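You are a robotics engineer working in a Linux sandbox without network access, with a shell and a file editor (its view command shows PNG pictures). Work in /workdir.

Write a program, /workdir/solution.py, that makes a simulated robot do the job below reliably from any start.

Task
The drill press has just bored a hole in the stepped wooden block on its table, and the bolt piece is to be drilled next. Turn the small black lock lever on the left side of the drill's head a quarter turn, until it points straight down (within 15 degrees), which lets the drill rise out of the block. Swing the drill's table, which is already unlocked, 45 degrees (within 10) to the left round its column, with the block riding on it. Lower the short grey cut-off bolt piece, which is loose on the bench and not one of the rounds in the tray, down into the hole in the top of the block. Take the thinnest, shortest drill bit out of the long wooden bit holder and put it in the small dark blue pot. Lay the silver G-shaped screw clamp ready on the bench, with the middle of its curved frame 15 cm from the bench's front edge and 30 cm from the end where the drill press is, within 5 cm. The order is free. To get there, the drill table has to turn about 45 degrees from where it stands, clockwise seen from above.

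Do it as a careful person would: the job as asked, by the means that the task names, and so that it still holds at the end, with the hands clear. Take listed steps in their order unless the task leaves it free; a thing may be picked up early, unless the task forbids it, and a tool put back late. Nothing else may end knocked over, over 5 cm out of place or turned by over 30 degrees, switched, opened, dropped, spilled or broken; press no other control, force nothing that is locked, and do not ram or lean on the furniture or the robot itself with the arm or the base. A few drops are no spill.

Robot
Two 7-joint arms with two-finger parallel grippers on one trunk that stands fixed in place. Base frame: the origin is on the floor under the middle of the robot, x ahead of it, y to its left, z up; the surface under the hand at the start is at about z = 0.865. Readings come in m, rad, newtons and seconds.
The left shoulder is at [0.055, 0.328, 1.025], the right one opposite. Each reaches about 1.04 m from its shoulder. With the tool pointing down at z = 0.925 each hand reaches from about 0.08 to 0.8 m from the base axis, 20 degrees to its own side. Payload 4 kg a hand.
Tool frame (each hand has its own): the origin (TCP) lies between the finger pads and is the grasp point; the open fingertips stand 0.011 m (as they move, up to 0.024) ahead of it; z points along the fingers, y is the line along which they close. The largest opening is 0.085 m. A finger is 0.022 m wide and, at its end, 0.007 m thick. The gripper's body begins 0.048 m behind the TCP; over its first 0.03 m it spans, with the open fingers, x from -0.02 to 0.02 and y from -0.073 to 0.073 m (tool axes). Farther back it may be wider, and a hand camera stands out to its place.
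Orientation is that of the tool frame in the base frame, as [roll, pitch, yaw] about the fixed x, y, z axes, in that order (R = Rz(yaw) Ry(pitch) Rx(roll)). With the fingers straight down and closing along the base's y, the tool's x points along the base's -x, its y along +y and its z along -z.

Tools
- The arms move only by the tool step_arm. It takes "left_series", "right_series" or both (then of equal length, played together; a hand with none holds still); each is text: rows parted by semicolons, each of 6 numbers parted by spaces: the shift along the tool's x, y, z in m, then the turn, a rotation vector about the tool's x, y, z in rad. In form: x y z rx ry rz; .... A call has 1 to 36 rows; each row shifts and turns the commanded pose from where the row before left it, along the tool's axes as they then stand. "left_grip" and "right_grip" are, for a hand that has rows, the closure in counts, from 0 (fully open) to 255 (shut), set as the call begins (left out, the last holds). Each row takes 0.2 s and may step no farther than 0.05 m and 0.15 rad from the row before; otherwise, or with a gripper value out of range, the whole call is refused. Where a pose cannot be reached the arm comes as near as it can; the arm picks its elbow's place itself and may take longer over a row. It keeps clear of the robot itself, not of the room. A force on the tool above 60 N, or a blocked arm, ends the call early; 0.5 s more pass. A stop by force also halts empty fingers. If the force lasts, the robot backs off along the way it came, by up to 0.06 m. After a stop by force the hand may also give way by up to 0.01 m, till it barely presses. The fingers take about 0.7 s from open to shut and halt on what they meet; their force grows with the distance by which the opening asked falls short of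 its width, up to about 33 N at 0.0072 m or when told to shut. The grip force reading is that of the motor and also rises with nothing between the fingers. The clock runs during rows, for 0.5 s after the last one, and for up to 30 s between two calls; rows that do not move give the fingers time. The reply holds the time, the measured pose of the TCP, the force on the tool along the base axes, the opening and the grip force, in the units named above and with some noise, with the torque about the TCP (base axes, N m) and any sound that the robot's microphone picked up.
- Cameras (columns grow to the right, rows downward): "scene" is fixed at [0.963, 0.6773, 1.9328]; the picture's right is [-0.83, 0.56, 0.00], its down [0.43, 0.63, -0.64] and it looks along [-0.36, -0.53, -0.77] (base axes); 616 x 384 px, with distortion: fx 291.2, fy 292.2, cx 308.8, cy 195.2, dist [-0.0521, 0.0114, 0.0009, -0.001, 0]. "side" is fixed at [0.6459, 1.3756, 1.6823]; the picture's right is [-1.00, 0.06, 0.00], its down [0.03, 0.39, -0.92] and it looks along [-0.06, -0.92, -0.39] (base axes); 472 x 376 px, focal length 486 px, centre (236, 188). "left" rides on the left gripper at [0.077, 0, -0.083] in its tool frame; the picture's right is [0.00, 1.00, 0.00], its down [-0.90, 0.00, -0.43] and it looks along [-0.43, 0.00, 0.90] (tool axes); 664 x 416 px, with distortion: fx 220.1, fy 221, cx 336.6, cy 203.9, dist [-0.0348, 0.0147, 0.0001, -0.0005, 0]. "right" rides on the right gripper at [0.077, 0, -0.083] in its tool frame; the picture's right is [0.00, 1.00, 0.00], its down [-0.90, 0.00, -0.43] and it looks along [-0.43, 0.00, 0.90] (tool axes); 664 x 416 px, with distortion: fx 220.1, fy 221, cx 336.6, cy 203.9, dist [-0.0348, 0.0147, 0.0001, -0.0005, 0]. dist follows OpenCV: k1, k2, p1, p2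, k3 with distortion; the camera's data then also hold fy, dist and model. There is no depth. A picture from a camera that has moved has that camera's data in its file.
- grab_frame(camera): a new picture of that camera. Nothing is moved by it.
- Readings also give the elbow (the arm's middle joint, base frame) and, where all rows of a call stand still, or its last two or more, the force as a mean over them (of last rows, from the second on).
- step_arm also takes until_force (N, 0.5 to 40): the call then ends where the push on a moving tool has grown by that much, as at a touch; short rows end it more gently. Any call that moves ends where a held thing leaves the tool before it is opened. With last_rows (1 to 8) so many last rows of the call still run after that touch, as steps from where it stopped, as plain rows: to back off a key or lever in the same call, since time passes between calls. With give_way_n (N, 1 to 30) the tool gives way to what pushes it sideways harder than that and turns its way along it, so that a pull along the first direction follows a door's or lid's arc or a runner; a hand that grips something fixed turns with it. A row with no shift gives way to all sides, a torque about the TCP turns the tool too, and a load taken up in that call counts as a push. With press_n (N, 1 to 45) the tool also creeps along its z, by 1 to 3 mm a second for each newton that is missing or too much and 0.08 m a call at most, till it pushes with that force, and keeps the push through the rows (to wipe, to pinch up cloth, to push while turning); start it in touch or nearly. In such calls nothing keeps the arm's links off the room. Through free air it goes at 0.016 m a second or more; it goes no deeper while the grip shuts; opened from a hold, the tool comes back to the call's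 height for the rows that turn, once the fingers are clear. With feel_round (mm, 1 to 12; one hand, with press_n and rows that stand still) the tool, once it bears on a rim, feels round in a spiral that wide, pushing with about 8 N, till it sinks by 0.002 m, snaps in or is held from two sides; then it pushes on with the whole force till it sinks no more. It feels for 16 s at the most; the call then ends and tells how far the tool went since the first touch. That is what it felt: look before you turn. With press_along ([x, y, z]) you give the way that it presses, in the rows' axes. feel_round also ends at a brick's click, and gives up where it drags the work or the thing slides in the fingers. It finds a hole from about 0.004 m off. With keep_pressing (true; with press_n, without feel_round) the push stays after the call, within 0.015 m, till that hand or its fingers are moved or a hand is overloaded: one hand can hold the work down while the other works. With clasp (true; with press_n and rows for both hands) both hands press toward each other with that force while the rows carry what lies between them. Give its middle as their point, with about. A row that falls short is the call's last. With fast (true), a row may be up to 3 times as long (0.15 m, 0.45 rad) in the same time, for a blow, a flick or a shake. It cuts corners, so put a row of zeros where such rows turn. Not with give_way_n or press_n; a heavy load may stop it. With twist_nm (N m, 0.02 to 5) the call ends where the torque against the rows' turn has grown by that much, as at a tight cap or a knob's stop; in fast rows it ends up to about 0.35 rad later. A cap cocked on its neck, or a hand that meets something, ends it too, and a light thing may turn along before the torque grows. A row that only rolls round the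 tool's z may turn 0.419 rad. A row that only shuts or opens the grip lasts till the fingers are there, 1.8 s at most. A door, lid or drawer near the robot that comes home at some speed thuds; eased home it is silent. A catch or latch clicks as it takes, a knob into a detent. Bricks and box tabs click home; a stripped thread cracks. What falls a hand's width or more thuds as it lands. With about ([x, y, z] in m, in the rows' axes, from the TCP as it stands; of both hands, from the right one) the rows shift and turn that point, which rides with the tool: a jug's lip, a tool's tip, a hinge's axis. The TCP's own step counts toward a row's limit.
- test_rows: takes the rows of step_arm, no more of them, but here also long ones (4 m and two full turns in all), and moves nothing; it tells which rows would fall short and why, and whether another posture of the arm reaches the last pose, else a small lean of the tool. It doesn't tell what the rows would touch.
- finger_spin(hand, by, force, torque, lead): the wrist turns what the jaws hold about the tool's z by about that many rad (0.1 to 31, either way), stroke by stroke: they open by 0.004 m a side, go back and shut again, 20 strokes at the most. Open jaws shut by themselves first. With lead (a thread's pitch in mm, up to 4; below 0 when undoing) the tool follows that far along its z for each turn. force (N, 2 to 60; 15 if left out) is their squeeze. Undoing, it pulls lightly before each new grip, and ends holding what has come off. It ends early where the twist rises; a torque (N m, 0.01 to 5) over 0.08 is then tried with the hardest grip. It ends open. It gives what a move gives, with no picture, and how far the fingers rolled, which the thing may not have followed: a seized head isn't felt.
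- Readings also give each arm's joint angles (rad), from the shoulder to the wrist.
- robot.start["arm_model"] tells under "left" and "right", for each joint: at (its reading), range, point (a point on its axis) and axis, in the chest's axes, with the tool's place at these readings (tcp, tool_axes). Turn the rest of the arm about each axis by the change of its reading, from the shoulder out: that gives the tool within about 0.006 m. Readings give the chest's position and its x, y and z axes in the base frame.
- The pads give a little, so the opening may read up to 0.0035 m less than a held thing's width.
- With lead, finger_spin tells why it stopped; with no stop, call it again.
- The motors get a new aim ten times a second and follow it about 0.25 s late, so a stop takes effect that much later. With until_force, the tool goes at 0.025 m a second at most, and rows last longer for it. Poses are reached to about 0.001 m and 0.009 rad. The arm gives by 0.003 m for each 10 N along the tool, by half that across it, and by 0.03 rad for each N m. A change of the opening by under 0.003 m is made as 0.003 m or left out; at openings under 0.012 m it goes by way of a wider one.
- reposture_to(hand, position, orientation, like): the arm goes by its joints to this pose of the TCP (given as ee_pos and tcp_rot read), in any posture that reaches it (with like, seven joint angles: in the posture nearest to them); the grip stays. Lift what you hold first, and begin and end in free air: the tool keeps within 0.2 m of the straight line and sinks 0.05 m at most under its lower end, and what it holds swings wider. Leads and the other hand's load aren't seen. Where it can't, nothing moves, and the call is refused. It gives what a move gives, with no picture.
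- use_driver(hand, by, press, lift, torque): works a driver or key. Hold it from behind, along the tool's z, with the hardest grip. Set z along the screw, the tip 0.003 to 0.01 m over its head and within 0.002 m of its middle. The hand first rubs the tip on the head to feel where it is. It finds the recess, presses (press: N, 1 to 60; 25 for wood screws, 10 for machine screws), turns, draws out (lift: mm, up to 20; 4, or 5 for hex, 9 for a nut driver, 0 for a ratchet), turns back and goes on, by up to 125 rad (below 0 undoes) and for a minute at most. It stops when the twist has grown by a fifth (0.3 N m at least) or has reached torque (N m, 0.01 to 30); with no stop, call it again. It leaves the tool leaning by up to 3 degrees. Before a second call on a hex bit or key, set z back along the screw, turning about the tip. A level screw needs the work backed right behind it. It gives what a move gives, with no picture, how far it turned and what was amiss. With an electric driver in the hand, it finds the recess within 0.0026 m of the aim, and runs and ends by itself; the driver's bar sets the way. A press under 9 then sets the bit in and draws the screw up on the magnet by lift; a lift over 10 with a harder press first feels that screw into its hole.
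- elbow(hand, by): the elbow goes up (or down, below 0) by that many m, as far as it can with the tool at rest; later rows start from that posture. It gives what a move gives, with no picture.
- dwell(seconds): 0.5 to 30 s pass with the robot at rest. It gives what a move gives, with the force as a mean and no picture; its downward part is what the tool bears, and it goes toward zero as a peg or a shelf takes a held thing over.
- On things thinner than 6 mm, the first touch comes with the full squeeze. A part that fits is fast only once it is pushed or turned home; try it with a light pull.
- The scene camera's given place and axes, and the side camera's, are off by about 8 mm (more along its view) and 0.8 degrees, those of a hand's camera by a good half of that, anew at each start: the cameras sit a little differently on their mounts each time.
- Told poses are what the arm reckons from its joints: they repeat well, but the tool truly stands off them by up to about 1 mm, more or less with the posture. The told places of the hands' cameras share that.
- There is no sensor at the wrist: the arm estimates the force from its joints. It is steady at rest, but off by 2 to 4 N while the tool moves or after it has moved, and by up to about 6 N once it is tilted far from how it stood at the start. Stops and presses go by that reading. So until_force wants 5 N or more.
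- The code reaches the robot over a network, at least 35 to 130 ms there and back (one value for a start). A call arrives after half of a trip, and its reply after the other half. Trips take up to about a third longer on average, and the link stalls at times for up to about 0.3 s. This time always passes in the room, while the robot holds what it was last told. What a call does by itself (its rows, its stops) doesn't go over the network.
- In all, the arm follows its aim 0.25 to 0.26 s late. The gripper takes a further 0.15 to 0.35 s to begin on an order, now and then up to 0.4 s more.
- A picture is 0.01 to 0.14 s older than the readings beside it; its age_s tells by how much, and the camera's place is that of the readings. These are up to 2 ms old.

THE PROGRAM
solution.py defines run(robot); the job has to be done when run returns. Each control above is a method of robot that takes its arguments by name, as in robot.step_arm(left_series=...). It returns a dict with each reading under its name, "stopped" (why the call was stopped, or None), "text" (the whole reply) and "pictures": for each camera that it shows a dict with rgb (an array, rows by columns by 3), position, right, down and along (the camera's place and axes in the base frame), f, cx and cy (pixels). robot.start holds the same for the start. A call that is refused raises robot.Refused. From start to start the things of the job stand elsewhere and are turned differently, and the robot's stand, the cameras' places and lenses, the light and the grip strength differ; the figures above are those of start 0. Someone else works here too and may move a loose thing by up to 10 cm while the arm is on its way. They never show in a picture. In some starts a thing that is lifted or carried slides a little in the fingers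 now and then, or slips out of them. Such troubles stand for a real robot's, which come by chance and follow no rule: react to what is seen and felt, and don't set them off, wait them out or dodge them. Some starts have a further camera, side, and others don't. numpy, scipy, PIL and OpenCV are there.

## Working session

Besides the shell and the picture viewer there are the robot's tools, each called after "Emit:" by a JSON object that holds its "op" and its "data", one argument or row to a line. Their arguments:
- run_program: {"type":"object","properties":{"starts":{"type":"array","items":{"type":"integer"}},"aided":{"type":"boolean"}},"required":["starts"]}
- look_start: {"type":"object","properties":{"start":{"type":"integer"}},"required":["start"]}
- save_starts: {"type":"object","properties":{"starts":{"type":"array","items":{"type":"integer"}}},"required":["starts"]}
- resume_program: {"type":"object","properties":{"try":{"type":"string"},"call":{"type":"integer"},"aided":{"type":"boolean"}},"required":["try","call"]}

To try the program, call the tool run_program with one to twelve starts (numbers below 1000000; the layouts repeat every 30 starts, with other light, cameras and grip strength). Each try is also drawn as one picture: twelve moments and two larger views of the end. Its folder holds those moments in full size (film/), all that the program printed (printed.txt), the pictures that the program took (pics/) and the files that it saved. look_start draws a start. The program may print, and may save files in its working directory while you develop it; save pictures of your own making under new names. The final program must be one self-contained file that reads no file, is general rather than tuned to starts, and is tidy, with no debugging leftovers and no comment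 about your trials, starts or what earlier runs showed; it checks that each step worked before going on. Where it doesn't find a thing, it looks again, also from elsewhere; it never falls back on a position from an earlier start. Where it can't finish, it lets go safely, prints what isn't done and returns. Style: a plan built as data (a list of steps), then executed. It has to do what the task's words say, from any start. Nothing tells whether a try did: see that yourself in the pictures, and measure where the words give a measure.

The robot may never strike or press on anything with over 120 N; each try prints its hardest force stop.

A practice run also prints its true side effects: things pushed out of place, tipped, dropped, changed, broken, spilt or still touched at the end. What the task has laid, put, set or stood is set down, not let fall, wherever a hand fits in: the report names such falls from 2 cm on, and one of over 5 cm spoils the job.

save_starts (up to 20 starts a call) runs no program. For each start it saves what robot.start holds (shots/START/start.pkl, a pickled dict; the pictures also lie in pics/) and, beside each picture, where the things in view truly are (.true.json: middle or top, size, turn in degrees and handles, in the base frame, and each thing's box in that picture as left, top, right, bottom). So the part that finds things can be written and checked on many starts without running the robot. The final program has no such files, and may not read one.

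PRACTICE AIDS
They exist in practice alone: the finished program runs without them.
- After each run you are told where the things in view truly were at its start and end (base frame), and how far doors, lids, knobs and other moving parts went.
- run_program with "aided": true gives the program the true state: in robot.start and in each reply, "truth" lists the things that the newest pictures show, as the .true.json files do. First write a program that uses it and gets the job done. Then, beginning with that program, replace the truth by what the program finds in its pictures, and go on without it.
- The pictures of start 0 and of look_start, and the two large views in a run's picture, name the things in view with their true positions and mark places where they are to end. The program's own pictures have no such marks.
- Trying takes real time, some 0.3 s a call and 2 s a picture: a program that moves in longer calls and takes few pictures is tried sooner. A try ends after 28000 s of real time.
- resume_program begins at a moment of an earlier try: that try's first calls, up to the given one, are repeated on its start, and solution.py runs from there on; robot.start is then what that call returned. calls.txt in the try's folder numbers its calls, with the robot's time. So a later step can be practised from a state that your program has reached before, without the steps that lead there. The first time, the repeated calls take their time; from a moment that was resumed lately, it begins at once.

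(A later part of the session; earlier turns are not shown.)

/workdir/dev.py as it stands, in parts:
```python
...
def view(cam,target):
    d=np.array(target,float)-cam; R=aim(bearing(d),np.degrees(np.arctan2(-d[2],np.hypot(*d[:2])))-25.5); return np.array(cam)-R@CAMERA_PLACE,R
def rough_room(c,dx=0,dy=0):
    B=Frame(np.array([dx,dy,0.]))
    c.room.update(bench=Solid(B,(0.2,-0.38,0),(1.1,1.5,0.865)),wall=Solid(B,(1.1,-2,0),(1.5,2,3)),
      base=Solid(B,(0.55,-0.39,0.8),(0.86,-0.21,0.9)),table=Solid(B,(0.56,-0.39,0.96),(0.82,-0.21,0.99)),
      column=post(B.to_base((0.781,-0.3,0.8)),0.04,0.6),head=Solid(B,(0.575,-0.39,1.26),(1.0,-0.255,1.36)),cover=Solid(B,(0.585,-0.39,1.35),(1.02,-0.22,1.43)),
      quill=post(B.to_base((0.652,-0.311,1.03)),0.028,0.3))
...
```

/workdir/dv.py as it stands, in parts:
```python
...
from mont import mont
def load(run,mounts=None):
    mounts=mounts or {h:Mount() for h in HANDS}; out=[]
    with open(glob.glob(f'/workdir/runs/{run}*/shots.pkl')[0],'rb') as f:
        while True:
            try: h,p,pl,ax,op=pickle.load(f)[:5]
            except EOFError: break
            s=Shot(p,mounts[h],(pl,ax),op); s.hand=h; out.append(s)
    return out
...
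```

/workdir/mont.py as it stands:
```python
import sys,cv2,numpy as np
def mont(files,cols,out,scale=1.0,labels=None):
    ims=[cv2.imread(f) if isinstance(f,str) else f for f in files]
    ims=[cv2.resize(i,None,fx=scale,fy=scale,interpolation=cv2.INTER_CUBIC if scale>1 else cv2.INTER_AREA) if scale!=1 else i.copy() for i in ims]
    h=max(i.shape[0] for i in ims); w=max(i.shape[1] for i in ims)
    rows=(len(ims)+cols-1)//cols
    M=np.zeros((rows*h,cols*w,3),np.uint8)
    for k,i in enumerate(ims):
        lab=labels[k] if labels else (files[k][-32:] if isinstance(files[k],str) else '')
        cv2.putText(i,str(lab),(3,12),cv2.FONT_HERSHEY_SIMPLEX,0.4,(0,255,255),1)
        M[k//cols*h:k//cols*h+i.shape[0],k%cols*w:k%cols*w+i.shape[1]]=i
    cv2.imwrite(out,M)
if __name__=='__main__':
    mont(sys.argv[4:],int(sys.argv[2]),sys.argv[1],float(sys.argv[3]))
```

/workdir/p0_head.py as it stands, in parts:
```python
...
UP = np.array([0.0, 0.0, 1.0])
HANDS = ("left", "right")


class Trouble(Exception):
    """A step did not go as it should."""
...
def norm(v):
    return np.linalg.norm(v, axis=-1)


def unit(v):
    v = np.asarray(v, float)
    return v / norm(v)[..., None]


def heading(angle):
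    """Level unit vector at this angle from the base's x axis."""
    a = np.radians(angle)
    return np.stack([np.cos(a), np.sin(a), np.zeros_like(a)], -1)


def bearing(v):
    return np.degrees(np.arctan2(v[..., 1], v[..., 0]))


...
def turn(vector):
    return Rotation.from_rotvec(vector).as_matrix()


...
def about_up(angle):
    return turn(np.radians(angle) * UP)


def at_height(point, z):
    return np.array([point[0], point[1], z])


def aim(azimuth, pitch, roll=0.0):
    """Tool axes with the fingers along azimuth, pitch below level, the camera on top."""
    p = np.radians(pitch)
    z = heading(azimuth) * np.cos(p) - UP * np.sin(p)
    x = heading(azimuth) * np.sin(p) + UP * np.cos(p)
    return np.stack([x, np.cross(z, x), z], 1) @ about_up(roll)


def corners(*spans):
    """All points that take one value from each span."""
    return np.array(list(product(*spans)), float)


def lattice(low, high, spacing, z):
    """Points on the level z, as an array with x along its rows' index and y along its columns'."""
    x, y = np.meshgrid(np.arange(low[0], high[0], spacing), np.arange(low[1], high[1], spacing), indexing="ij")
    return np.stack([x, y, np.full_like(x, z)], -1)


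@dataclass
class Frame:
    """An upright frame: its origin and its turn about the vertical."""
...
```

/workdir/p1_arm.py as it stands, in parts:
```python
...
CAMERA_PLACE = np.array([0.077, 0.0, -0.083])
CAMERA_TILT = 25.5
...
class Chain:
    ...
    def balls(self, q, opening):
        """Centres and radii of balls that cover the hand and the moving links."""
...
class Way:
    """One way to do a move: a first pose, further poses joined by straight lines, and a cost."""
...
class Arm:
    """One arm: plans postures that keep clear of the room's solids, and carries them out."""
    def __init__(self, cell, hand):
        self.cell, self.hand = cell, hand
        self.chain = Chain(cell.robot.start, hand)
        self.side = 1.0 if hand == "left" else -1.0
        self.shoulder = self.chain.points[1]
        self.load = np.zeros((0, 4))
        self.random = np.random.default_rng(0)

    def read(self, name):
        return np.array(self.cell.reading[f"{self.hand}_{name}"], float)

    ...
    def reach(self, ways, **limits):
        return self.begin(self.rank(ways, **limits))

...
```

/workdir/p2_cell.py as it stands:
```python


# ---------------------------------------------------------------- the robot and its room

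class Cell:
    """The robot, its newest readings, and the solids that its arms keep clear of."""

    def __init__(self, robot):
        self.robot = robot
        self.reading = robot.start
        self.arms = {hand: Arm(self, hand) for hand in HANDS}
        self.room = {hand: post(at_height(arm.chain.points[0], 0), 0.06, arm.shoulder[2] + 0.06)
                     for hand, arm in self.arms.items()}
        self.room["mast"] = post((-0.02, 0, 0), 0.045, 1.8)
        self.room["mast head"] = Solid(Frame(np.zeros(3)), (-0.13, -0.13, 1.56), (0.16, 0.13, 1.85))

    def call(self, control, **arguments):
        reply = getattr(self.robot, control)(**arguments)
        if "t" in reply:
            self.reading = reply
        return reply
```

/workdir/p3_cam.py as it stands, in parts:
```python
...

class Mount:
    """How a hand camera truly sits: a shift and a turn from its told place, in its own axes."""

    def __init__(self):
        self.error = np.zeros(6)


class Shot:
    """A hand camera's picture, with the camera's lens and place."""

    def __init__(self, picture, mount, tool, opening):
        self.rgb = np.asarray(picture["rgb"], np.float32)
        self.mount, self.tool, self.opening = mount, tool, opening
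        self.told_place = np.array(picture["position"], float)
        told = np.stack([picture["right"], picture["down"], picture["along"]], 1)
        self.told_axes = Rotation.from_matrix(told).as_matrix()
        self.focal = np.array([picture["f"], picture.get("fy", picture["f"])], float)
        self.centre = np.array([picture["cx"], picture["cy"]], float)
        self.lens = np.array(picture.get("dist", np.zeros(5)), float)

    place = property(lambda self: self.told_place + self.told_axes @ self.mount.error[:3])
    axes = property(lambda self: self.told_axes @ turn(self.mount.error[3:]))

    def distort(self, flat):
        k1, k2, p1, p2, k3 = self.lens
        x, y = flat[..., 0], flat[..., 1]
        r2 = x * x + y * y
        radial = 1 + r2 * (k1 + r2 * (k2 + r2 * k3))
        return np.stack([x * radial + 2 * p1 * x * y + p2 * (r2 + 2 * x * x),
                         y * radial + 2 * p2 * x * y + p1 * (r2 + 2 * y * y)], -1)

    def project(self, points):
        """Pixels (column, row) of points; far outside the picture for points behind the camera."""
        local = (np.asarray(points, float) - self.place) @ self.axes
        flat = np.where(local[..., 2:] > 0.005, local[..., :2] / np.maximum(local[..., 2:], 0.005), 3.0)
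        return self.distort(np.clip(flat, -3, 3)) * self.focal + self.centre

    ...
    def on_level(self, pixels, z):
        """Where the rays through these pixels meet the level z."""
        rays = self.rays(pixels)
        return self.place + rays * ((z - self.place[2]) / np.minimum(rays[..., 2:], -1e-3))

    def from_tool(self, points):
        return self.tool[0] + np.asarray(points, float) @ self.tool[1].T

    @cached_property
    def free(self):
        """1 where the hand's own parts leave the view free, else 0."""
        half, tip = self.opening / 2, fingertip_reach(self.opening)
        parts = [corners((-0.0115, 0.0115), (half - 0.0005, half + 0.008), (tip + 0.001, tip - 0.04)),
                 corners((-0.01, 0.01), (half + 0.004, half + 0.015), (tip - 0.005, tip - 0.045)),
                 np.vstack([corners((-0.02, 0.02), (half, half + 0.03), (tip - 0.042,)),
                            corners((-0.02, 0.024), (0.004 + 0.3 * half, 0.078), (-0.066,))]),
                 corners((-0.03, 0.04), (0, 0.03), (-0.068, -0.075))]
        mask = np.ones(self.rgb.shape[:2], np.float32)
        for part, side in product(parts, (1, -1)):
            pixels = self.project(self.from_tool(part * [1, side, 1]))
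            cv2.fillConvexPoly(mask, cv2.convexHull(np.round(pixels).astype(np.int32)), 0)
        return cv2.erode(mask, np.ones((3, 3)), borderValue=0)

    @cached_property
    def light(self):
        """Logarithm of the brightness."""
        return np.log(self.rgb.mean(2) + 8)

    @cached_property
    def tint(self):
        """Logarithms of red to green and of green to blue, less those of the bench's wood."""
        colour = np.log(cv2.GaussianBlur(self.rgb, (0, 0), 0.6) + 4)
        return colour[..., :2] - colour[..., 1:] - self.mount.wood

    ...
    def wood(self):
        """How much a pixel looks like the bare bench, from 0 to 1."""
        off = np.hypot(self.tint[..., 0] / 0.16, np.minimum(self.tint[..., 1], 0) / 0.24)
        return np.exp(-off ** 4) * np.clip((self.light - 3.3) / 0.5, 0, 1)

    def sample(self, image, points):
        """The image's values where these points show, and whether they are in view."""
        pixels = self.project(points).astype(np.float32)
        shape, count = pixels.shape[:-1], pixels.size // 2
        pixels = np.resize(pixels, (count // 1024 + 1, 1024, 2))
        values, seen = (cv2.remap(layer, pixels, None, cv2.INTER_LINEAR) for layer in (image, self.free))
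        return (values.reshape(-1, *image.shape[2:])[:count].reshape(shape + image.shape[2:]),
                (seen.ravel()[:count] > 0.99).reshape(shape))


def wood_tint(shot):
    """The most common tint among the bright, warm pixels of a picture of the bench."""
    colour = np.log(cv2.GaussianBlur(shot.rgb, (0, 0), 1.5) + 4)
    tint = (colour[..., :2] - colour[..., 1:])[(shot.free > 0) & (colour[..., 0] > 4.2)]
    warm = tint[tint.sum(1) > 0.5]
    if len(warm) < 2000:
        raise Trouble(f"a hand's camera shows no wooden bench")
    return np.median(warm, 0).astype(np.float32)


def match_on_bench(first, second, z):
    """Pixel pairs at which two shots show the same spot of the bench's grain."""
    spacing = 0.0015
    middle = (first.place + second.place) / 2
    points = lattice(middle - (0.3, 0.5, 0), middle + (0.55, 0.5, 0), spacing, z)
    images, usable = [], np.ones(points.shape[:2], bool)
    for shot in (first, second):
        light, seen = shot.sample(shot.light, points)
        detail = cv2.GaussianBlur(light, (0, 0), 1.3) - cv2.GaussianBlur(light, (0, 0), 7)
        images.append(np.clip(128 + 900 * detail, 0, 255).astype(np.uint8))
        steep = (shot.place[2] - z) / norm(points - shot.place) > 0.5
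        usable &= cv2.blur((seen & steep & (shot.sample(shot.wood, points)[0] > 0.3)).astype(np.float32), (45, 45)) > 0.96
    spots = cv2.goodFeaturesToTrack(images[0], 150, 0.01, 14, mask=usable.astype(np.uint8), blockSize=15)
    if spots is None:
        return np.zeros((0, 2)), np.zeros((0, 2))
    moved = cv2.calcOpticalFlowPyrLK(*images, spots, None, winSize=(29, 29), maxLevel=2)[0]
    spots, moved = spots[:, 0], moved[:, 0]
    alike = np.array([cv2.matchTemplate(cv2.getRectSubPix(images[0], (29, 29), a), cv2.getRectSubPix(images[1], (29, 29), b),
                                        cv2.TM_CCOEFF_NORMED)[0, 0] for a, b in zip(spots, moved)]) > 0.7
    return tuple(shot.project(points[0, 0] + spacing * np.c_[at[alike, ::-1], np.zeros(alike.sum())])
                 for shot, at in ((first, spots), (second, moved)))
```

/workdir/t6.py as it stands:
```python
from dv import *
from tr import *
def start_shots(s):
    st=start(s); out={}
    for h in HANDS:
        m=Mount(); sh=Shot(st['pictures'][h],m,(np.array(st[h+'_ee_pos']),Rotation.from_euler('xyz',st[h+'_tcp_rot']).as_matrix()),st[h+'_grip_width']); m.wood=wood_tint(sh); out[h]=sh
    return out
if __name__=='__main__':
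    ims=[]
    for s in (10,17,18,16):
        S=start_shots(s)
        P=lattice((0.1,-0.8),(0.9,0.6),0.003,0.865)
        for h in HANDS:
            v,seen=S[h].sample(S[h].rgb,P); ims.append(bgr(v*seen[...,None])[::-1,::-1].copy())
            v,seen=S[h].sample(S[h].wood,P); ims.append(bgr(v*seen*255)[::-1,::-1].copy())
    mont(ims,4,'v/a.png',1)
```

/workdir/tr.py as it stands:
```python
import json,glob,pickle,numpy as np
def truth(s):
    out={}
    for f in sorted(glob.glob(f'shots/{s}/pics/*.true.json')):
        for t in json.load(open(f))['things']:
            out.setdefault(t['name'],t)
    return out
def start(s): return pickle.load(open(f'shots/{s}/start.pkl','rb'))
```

View /workdir/v/a.png

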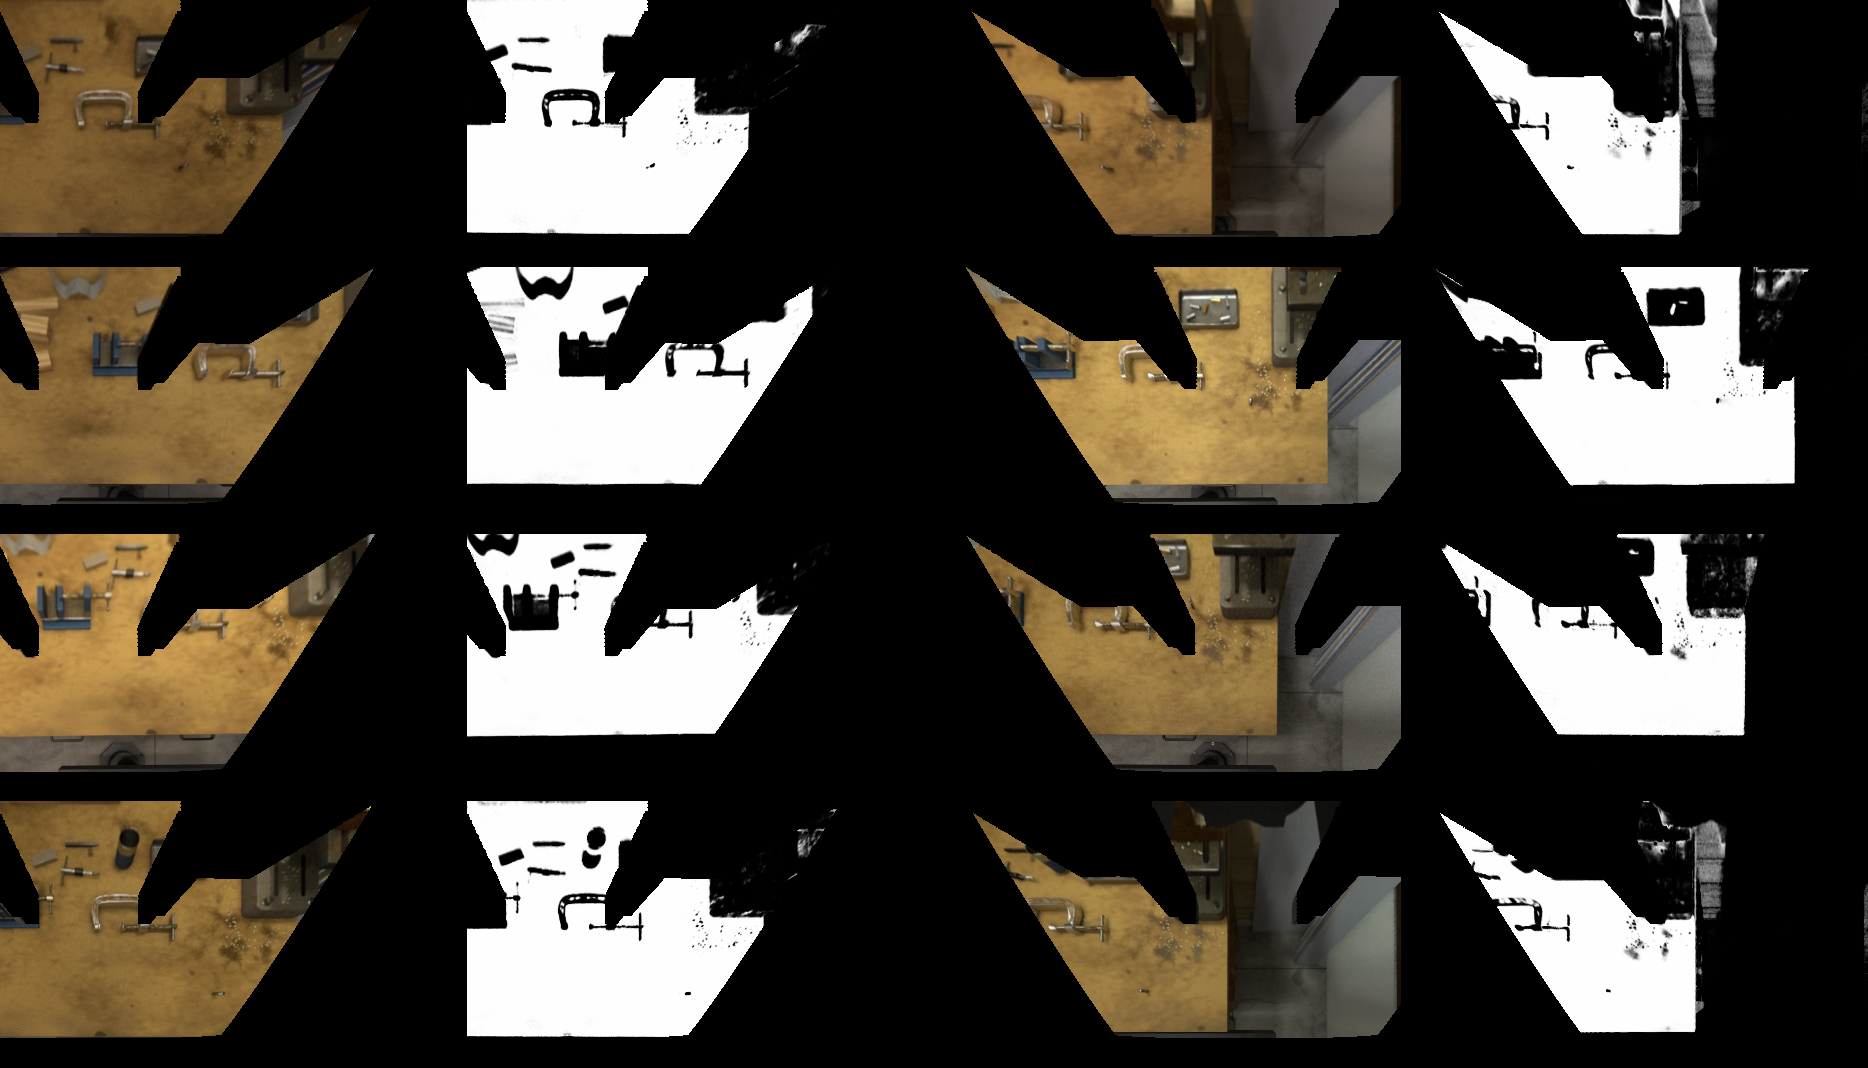

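```bash
cd /workdir && python - <<'E'
import re
s=open('p0_head.py').read()
old=s[s.index('@dataclass\nclass Frame'):]
new='''def rectangle(low, high, z, spacing=0.004):
    """Points that fill a level rectangle evenly."""
    spans = [np.linspace(a, b, int(abs(b - a) / spacing) + 2) for a, b in zip(low, high)]
    return corners(*spans, (z,))


def circle(radius, z, count=16):
    return radius * heading(np.arange(count) * 360 / count) + z * UP


@dataclass
class Frame:
    """A thing's origin, its turn about the vertical, and the lean of its z axis toward its x."""
    origin: np.ndarray
    yaw: float = 0.0
    lean: float = 0.0

    @cached_property
    def axes(self):
        return about_up(self.yaw) @ turn([0, np.radians(self.lean), 0])

    def to_base(self, local):
        return self.origin + np.asarray(local, float) @ self.axes.T

    def to_local(self, point):
        return (np.asarray(point, float) - self.origin) @ self.axes

    def moved(self, local=(0, 0, 0), yaw=0.0, lean=0.0):
        return Frame(self.to_base(local), self.yaw + yaw, self.lean + lean)


@dataclass
class Solid:
    """A box between two corners given in a frame; its edges along that frame's z may be rounded."""
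    frame: Frame
    low: tuple
    high: tuple
    rounding: float = 0.0

    def distance(self, points):
        low, high = np.array(self.low), np.array(self.high)
        d = np.abs(self.frame.to_local(points) - (low + high) / 2) - (high - low) / 2
        x, y = d[..., 0] + self.rounding, d[..., 1] + self.rounding
        side = np.hypot(np.maximum(x, 0), np.maximum(y, 0)) + np.minimum(np.maximum(x, y), 0)
        side, z = side - self.rounding, d[..., 2]
        return np.hypot(np.maximum(side, 0), np.maximum(z, 0)) + np.minimum(np.maximum(side, z), 0)

    def outline(self, eye):
        """Points on the edges that face the eye, and the edges' directions there."""
        low, high, eye = np.array(self.low), np.array(self.high), self.frame.to_local(eye)
        spacing = np.clip(np.sort(high - low)[2] / 24, 0.0015, 0.008)
        (x0, y0), (x1, y1) = low[:2] + self.rounding, high[:2] - self.rounding
        hubs = np.array([[x1, y1, 0], [x0, y1, 0], [x0, y0, 0], [x1, y0, 0]])
        rim, angles = [], []
        for k, hub in enumerate(hubs):
            arc = 90 * k + np.linspace(0, 90, 7 if self.rounding else 2)
            side = np.linspace(hub, hubs[(k + 1) % 4], int(norm(hub - hubs[(k + 1) % 4]) / spacing) + 2)[1:-1]
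            rim += [hub] * len(arc) + list(side)
            angles += list(arc) + [90 * k + 90] * len(side)
        normals = heading(np.array(angles))
        rim = np.array(rim) + self.rounding * normals
        facing = ((eye - rim) * normals).sum(1) > 0
        upright = facing != np.roll(facing, -1)
        if not self.rounding:
            upright |= facing & (np.diff(angles, append=360) > 0)
        share = np.clip(norm(rim - np.roll(rim, 1, 0)) / spacing, 0, 1)
        thinned = np.diff(np.floor(np.cumsum(share)), prepend=0) > 0
        points, directions = [], []
        for z, open_to_eye in ((low[2], eye[2] < low[2]), (high[2], eye[2] > high[2])):
            shown = thinned & (facing | open_to_eye)
            points.append(rim[shown] + z * UP)
            directions.append(np.cross(UP, normals[shown]))
        for z in np.arange(low[2] + spacing / 2, high[2], spacing):
            points.append((rim + np.roll(rim, -1, 0))[upright] / 2 + z * UP)
            directions.append(np.tile(UP, (upright.sum(), 1)))
        return self.frame.to_base(np.vstack(points)), np.vstack(directions) @ self.frame.axes.T


def rod(frame, radius, start, end):
    """A cylinder along a frame's z axis."""
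    return Solid(frame, (-radius, -radius, start), (radius, radius, end), radius)
'''
open('p0_head.py','w').write(s.replace(old,new))
s=open('p2_cell.py').read()
s=s.replace('post(at_height(arm.chain.points[0], 0), 0.06, arm.shoulder[2] + 0.06)','rod(Frame(at_height(arm.chain.points[0], 0)), 0.06, 0, arm.shoulder[2] + 0.06)').replace('post((-0.02, 0, 0), 0.045, 1.8)','rod(Frame(np.array([-0.02, 0, 0])), 0.045, 0, 1.8)')
open('p2_cell.py','w').write(s)
s=open('dv.py').read()
s+='''
def post(foot,r,h): return rod(Frame(np.array(foot,float)),r,0,h)
def dots(im,s,pts,k=1,col=(0,255,0)):
    for u in s.project(pts):
        if np.abs(u).max()<2000: cv2.circle(im,tuple(np.round(((u+.5)*k-.5)*16).astype(int).tolist()),8,col,-1,cv2.LINE_AA,4)
def crop(im,s,p,k,w,h=None):
    h=h or w; u=(s.project(p)+.5)*k; return cv2.getRectSubPix(im,(int(w*k),int(h*k)),(float(u[0]),float(u[1])))
'''
open('dv.py','w').write(s)
s=open('p3_cam.py').read()
s=s.replace('''    def __init__(self, picture, mount, tool, opening):
        self.rgb = np.asarray(picture["rgb"], np.float32)
        self.mount, self.tool, self.opening = mount, tool, opening''','''    def __init__(self, picture, mount, tool, opening, blockers=()):
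        self.rgb = np.asarray(picture["rgb"], np.float32)
        self.mount, self.tool, self.opening, self.blockers = mount, tool, opening, blockers''')
s=s.replace('''1 where the hand's own parts leave the view free''','''1 where the hand's own parts and the other arm leave the view free''')
s=s.replace('''        return cv2.erode(mask, np.ones((3, 3)), borderValue=0)
''','''        for centre, radius in self.blockers:
            if (centre - self.place) @ self.axes[:, 2] > radius + 0.01:
                pixels = self.project(centre + radius * unit(corners(*[(-2, -1, 1, 2)] * 3)))
                cv2.fillConvexPoly(mask, cv2.convexHull(np.round(pixels).astype(np.int32)), 0)
        return cv2.erode(mask, np.ones((3, 3)), borderValue=0)
''')
s=s.replace('''    def sample(self, image, points):
        """The image's values where these points show, and whether they are in view."""
        pixels = self.project(points).astype(np.float32)
        shape, count = pixels.shape[:-1], pixels.size // 2
        pixels = np.resize(pixels, (count // 1024 + 1, 1024, 2))
''','''    @cached_property
    def edges(self):
        """Products xx, xy, yy of the slopes of brightness and tint."""
        layers = cv2.GaussianBlur(np.dstack([self.light, 0.8 * self.tint * np.clip(self.light - 3, 0, 1)[..., None]]),
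                                  (0, 0), 0.7)
        x, y = (cv2.Scharr(layers, -1, *order, scale=1 / 32) for order in ((1, 0), (0, 1)))
        return np.dstack([(x * x).sum(2), (x * y).sum(2), (y * y).sum(2)])

    def sample(self, image, points):
        """The image's values where these points show, and whether they are in view."""
        pixels = self.project(points).astype(np.float32)
        shape, count = pixels.shape[:-1], pixels.size // 2
        pixels = np.resize(pixels, (count // 1024 + 1, 1024, 2))
''')
s=s.replace('raise Trouble(f"a hand','raise Trouble("a hand')
open('p3_cam.py','w').write(s)
E
cat > p4_fit.py <<'E'


# ---------------------------------------------------------------- finding shapes in pictures
#
# A pattern tells how a thing looks. It is a list of (layer, weight, points): the points, given in the
# thing's frame, show where that layer of a Shot is 1 if the weight is positive, and 0 if it is negative.

def evidence(shots, layer, points):
    """From 1 where all the shots show the layer at these points to -1 where none does; near shots count more."""
    total, weights = 0.0, 0.0
    for shot in shots:
        values, seen = shot.sample(getattr(shot, layer), points)
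        weight = seen * np.minimum(0.16 / ((points - shot.place) ** 2).sum(-1), 2)
        total, weights = total + weight * (2 * values - 1), weights + weight
    return total / np.maximum(weights, 0.5)


def search(shots, pattern, middle, reach, spacing, yaws=(0.0,), count=1):
    """The best places for a pattern within reach (in x and y) of the middle, as pairs of score and frame."""
    half = int(max(norm(points[:, :2]).max() for _, _, points in pattern) / spacing) + 2
    margin = np.array(reach) + half * spacing
    ground = lattice(middle[:2] - margin, middle[:2] + margin, spacing, middle[2])
    whole = sum(abs(weight) for _, weight, _ in pattern)
    levels = {}
    for layer, weight, points in pattern:
        for z in set(points[:, 2]):
            levels.setdefault((layer, z), []).append((weight / whole / len(points), points[points[:, 2] == z]))
    scores = np.zeros((len(yaws), *ground.shape[:2]), np.float32)
    for (layer, z), parts in levels.items():
        image = evidence(shots, layer, ground + z * UP).astype(np.float32)
        for score, yaw in zip(scores, yaws):
            kernel = np.zeros((2 * half + 1, 2 * half + 1), np.float32)
            for weight, points in parts:
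                cells = np.round(points @ about_up(yaw).T / spacing).astype(int) + half
                np.add.at(kernel, (cells[:, 0], cells[:, 1]), weight)
            score += cv2.filter2D(image, -1, kernel, borderType=cv2.BORDER_CONSTANT)
    scores, ground = scores[:, half:-half, half:-half], ground[half:-half, half:-half]
    best = scores.max(0)
    peaks = np.argwhere(best == ndimage.maximum_filter(best, int(0.03 / spacing)))
    peaks = sorted(map(tuple, peaks), key=lambda at: -best[at])[:count]
    return [(float(best[at]), Frame(ground[at], float(yaws[scores[:, at[0], at[1]].argmax()]))) for at in peaks]


def visible_edges(shot, solids, screens=()):
    """Points on the solids' edges that nothing hides from this shot, and the normals of those edges in it."""
    points, directions = (np.vstack(part) for part in zip(*(solid.outline(shot.place) for solid in solids)))
    sight = points[:, None] + unit(shot.place - points)[:, None] * np.geomspace(0.003, 0.3, 24)[:, None]
    hidden = norm(sight - points[:, None]) < norm(shot.place - points)[:, None]
    hidden &= np.min([solid.distance(sight) for solid in (*solids, *screens)], 0) < -0.001
    shown = ~hidden.any(1) & shot.sample(shot.light, points)[1]
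    along = shot.project(points[shown] + 1e-4 * directions[shown]) - shot.project(points[shown])
    return points[shown], unit(along[:, ::-1] * [1, -1] + 1e-9)


def climb(score, spread, rounds=10, count=120):
    """The change, of about this spread in each part, that scores best, and its score."""
    random, best, spread = np.random.default_rng(0), np.zeros(len(spread)), np.array(spread, float)
    for done in range(rounds):
        trials = best + spread * random.normal(size=(count * (1 if done else 4), len(spread)))
        trials[0] = best
        values = score(trials)
        elite = trials[np.argsort(-values)[:8]]
        best, spread = elite[0], 0.3 * spread + 0.6 * np.sqrt(((elite - elite[0]) ** 2).mean(0))
    return best, float(values.max())


def fit(shots, frame, spread, solids=(), pattern=(), screens=()):
    """Shift and turn a frame till the edges of the solids on it, and its pattern, match the shots.

    The spread tells how far off x, y, z and yaw may be. Gives the score, 1 at most, and the new frame.
    """
    views = [(shot, *visible_edges(shot, solids, screens)) for shot in shots] if solids else []
    whole = sum(abs(weight) for _, weight, _ in pattern) + bool(solids)

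    def score(changes):
        turns = np.swapaxes(turn(np.radians(changes[:, 3:]) * UP), 1, 2)

        def carry(points):
            return (points - frame.origin) @ turns + frame.origin + changes[:, None, :3]

        total = np.zeros(len(changes))
        for shot, points, normals in views:
            products = shot.sample(shot.edges, carry(points))[0]
            x, y = normals.T
            across = (products * np.c_[x * x, 2 * x * y, y * y]).sum(2)
            slope = np.sqrt(np.maximum(2 * across - products[..., 0] - products[..., 2], 0))
            total += (slope / (slope + 0.08)).sum(1) / max(sum(len(view[1]) for view in views), 1)
        for layer, weight, points in pattern:
            total += weight * evidence(shots, layer, carry(frame.to_base(points))).mean(1)
        return total / whole

    change, value = climb(score, spread)
    return value, Frame(frame.origin + change[:3], frame.yaw + change[3], frame.lean)
E
cat > p5_things.py <<'E'


# ---------------------------------------------------------------- the things on the bench

BENCH_HEIGHT = 0.865
BENCH_CORNER = [("bright_wood", 2, rectangle((0.003, 0.003), (0.015, 0.6), 0, 0.006)),
                ("bright_wood", -2, rectangle((-0.015, 0.003), (-0.003, 0.6), 0, 0.006)),
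                ("bright_wood", 2, rectangle((0.003, 0.003), (0.3, 0.015), 0, 0.006)),
                ("bright_wood", -2, rectangle((0.003, -0.015), (0.3, -0.003), 0, 0.006))]
E
python - <<'E'
s=open('/workdir/p3_cam.py').read()
s=s.replace('''    @cached_property
    def edges(self):''','''    @cached_property
    def bright_wood(self):
        """Like wood, but without the bench's shaded sides."""
        usual = np.median(self.light[self.wood > 0.9]) if self.wood.max() > 0.9 else 0.0
        return self.wood * np.clip((self.light - usual + 0.8) / 0.3, 0, 1).astype(np.float32)

    @cached_property
    def edges(self):''')
open('/workdir/p3_cam.py','w').write(s)
E
cat > t7.py <<'E'
from t6 import *
for s in range(30):
    S=list(start_shots(s).values()); t=time.time()
    sc,f=search(S,BENCH_CORNER,np.array([0.3,-0.4,0.865]),(0.2,0.4),0.005,np.arange(-20,21,2.))[0]
    sc2,f2=fit(S,f,(0.004,0.004,0,1),pattern=BENCH_CORNER)
    d=np.array(truth(s)['workbench']['top'])-[0.45,0.92,0]
    print(s,'%.2f %.2f'%(sc,sc2),((f2.origin-d)*1000).round(),'%.1f'%f2.yaw,'%.1fs'%(time.time()-t))
E
python t7.py
```

```text
0 0.86 0.86 [-1. -5.  0.] 0.1 0.5s
1 0.99 0.98 [7. 4. 0.] 0.1 0.5s
2 0.94 0.94 [-0.  8.  0.] -0.5 0.4s
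3 0.92 0.88 [-4.  3.  0.] -0.7 0.5s
4 0.87 0.91 [-1.  1.  0.] 0.3 0.5s
5 0.99 0.97 [-2.  4.  0.] -0.2 0.5s
6 0.95 0.95 [ 4. -2.  0.] 0.3 0.5s
7 0.86 0.88 [9. 3. 0.] 0.3 0.4s
8 0.98 0.98 [6. 3. 0.] 0.4 0.5s
9 0.93 0.99 [13. -3.  0.] 0.8 0.4s
10 0.90 0.88 [-4. -4.  0.] -0.6 0.4s
11 0.98 0.98 [-6.  1.  0.] 0.0 0.5s
12 0.92 0.91 [-3.  4.  0.] -0.2 0.5s
13 0.90 0.91 [-0.  2.  0.] 0.1 0.5s
14 0.93 0.95 [ 4. -4.  0.] 0.0 0.5s
15 0.93 0.98 [1. 6. 0.] -0.2 0.5s
16 0.79 0.81 [ 6. -3.  0.] 0.7 0.5s
17 0.99 0.99 [-0. -1.  0.] 0.2 0.5s
18 0.97 0.98 [-4.  1.  0.] -0.3 0.5s
19 0.97 0.98 [-3.  4.  0.] -0.2 0.5s
20 0.85 0.90 [-1.  4.  0.] -0.9 0.5s
21 0.93 0.92 [-1. -0.  0.] 0.0 0.5s
22 0.99 0.99 [-1. -3.  0.] 0.1 0.5s
23 0.92 0.91 [ 1. -2.  0.] -0.2 0.5s
24 0.91 0.95 [ 5. -5.  0.] 0.6 0.5s
25 0.87 0.85 [-5. -2.  0.] 0.2 0.5s
26 0.98 0.97 [ 6. 10.  0.] -0.1 0.5s
27 0.86 0.86 [-7.  1.  0.] -0.4 0.5s
28 0.99 0.98 [4. 3. 0.] 0.1 0.5s
29 0.92 0.93 [-3. -4.  0.] -0.5 0.5s
```

```bash
cd /workdir && python - <<'E'
s=open('p3_cam.py').read()
old=s[s.index('class Mount:'):s.index('class Shot:')]
new='''class Mount:
    """How a hand camera truly sits (a shift and a turn in its own axes), and how it shows the bench's wood."""

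    def __init__(self):
        self.error = np.zeros(6)
        self.wood = None
        self.shots, self.matches = [], []

    def add(self, shot):
        """Keep a shot, and correct the camera's place by the grain that it shares with earlier ones."""
        if self.wood is None:
            self.wood = wood_tint(shot)
        if len(self.matches) < 40:
            partners = sorted(self.shots, key=lambda old: norm(old.place - shot.place))
            for old in [old for old in partners if norm(old.place - shot.place) > 0.03][:4]:
                pixels = match_on_bench(old, shot)
                if len(pixels[0]) >= 8:
                    self.matches.append((old, shot, *pixels))
            if self.matches and self.matches[-1][1] is shot:
                self.calibrate()
        self.shots.append(shot)

    def calibrate(self):
        def misfit(values):
            self.error, z = values[:6], BENCH_HEIGHT + values[6]
            gaps = [(a.on_level(u, z) - b.on_level(v, z))[:, :2].ravel() for a, b, u, v in self.matches]
            return np.r_[np.concatenate(gaps) / 0.001, values / ([0.003] * 3 + [0.005] * 3 + [0.0002])]

        self.error = least_squares(misfit, np.r_[self.error, 0], loss="soft_l1", x_scale=0.001).x[:6]


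'''
s=s.replace(old,new).replace('def match_on_bench(first, second, z):','def match_on_bench(first, second):').replace('''    spacing = 0.0015
''','''    spacing, z = 0.0015, BENCH_HEIGHT
''')
open('p3_cam.py','w').write(s)
s=open('p5_things.py').read().replace('BENCH_HEIGHT = 0.865\n',''); open('p5_things.py','w').write(s)
s=open('p0_head.py').read().replace('HANDS = ("left", "right")\n','HANDS = ("left", "right")\nBENCH_HEIGHT = 0.865\n'); open('p0_head.py','w').write(s)
s=open('p1_arm.py').read()
s=s.replace('''        self.random = np.random.default_rng(0)
''','''        self.random = np.random.default_rng(0)
        self.mount = Mount()
''')
s+='''
    def shot(self, picture):
        centres, radii = self.other.chain.balls(self.other.q, self.other.opening)
        shot = Shot(picture, self.mount, (self.place, self.axes), self.opening, list(zip(centres[0], radii)))
        self.mount.add(shot)
        return shot

    def look(self):
        """A new picture from this hand's camera."""
        self.cell.call("dwell", seconds=0.5)
        return self.shot(self.cell.call("grab_frame", camera=self.hand)["pictures"][self.hand])

    def vantages(self, target, distance, azimuth, pitch, leeway=1.0):
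        """Ways to get the camera to see the target from about this distance and along about this direction."""
        ways = []
        for scale, aside, steeper in product((1, 0.85, 1.2, 1.45), (0, -15, 15, -35, 35, -60, 60), (0, -12, 12, 25)):
            aside, steeper = leeway * aside, leeway * steeper
            axes = aim(azimuth + aside, pitch + steeper - CAMERA_TILT + 8)
            camera = target - scale * distance * aim(azimuth + aside, pitch + steeper)[:, 2]
            ways.append(Way([(camera - axes @ CAMERA_PLACE, axes)],
                            3 * abs(scale - 1) + (abs(aside) / 35 + abs(steeper) / 20) / leeway))
        return ways

    def observe(self, *view):
        self.reach(self.vantages(*view), margin=0.02)
        return self.look()
'''
open('p1_arm.py','w').write(s)
s=open('dev.py').read()
s+='''
_shot=Arm.shot
def shot(self,picture):
    s=_shot(self,picture); s.hand=self.hand; s.truth=getattr(self.cell,'truth',None); s.tag=getattr(self.cell,'tag','')
    with open('shots.pkl','ab') as f: pickle.dump((self.hand,picture,self.place,self.axes,self.opening,s.blockers,s.truth,s.tag,self.mount.error.copy()),f)
    return s
Arm.shot=shot
_call=Cell.call
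def call(self,control,**a):
    r=_call(self,control,**a)
    if 'truth' in r: self.truth={t['name']:t for t in r['truth']}
    return r
Cell.call=call
'''
open('dev.py','w').write(s)
s=open('dv.py').read()
old=s[s.index('def load('):s.index('def bgr')]
new='''def load(run,cal='saved'):
    mounts={h:Mount() for h in HANDS}; out=[]
    with open(glob.glob(f'/workdir/runs/{run}*/shots.pkl')[0],'rb') as f:
        while True:
            try: r=pickle.load(f)
            except EOFError: break
            h,p,pl,ax,op=r[:5]
            s=Shot(p,mounts[h],(pl,ax),op,r[5] if len(r)>5 else ()); s.hand=h; out.append(s)
            if len(r)>5: s.truth,s.tag,s.err=r[6:9]
            if cal=='fit': mounts[h].add(s)
            else:
                if mounts[h].wood is None: mounts[h].wood=wood_tint(s)
                if len(r)>5: mounts[h].error=s.err
    return out
'''
open('dv.py','w').write(s.replace(old,new))
E
cat > solution.py <<'E'
import sys,os; sys.path.insert(0,'/workdir')
from dev import *
def run(robot):
    c=Cell(robot); L,R=c.arms['left'],c.arms['right']; c.tag='start'
    S=[a.shot(robot.start['pictures'][a.hand]) for a in (L,R)]
    sc,B=search(S,BENCH_CORNER,np.array([0.3,-0.4,0.865]),(0.2,0.4),0.005,np.arange(-20,21,2.))[0]
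    n=int(os.getcwd().split('start')[-1])%30; cwd=os.getcwd(); os.chdir('/workdir'); import tr; T=tr.truth(n); os.chdir(cwd)
    d=np.array(T['workbench']['top'])-[0.65,0.54,0.865]; rough_room(c,*d[:2])
    c.room['clutter']=Solid(B,(0,0,0),(0.9,1.4,0.06)); c.room['bits']=Solid(B,(0.69,0.52,0),(0.73,0.7,0.15)); c.room['oil']=Solid(B,(0.75,0.83,0),(0.9,1.1,0.2))
    def see(a,tag,p,*v):
        c.tag=tag
        try: s=a.observe(np.array(p,float),*v); print(tag,a.hand,c.reading['t'],s.place.round(2),s.axes[:,2].round(2),(a.mount.error*1000).round(1),len(a.mount.matches),flush=True)
        except Trouble as e: print(tag,e)
    b=B.to_base
    see(L,'s',b((0.42,0.65,0)),0.45,0,70); see(L,'s',b((0.25,0.45,0)),0.33,-30,85); see(L,'s',b((0.62,0.42,0)),0.38,-20,60); see(L,'s',b((0.62,0.7,0)),0.36,5,55)
    bit=d+[0.91,0.436,0.91]
    az=bearing(bit-L.shoulder)
    see(L,'bit',bit,0.22,az+20,50); see(L,'bit',bit,0.18,az-20,50);
    pot=np.array(T['dip pot']['centre']); az=bearing(pot-L.shoulder)
    see(L,'pot',pot,0.25,az,60); 
    cl=np.array(T['rusty screw clamp']['centre']); see(L,'clamp',cl,0.25,bearing(cl-L.shoulder),85)
    see(L,'s',np.array([0.45,0.7,0.865]),0.45,40,80)
    see(R,'s',b((0.28,0.25,0)),0.40,15,75); see(R,'s',b((0.2,0.45,0)),0.33,45,80); 
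    bo=np.array(T['cut-off bolt piece']['centre']); see(R,'bolt',bo,0.22,0,60)
    see(R,'s',b((0.45,0.12,0.05)),0.36,-25,50); see(R,'table',d+[0.66,-0.3,1.0],0.3,-55,40)
    see(R,'lever',d+[0.63,-0.26,1.28],0.28,-45,15);see(R,'lever',d+[0.63,-0.26,1.28],0.22,-75,25)
E
echo ok
```

```text
ok
```

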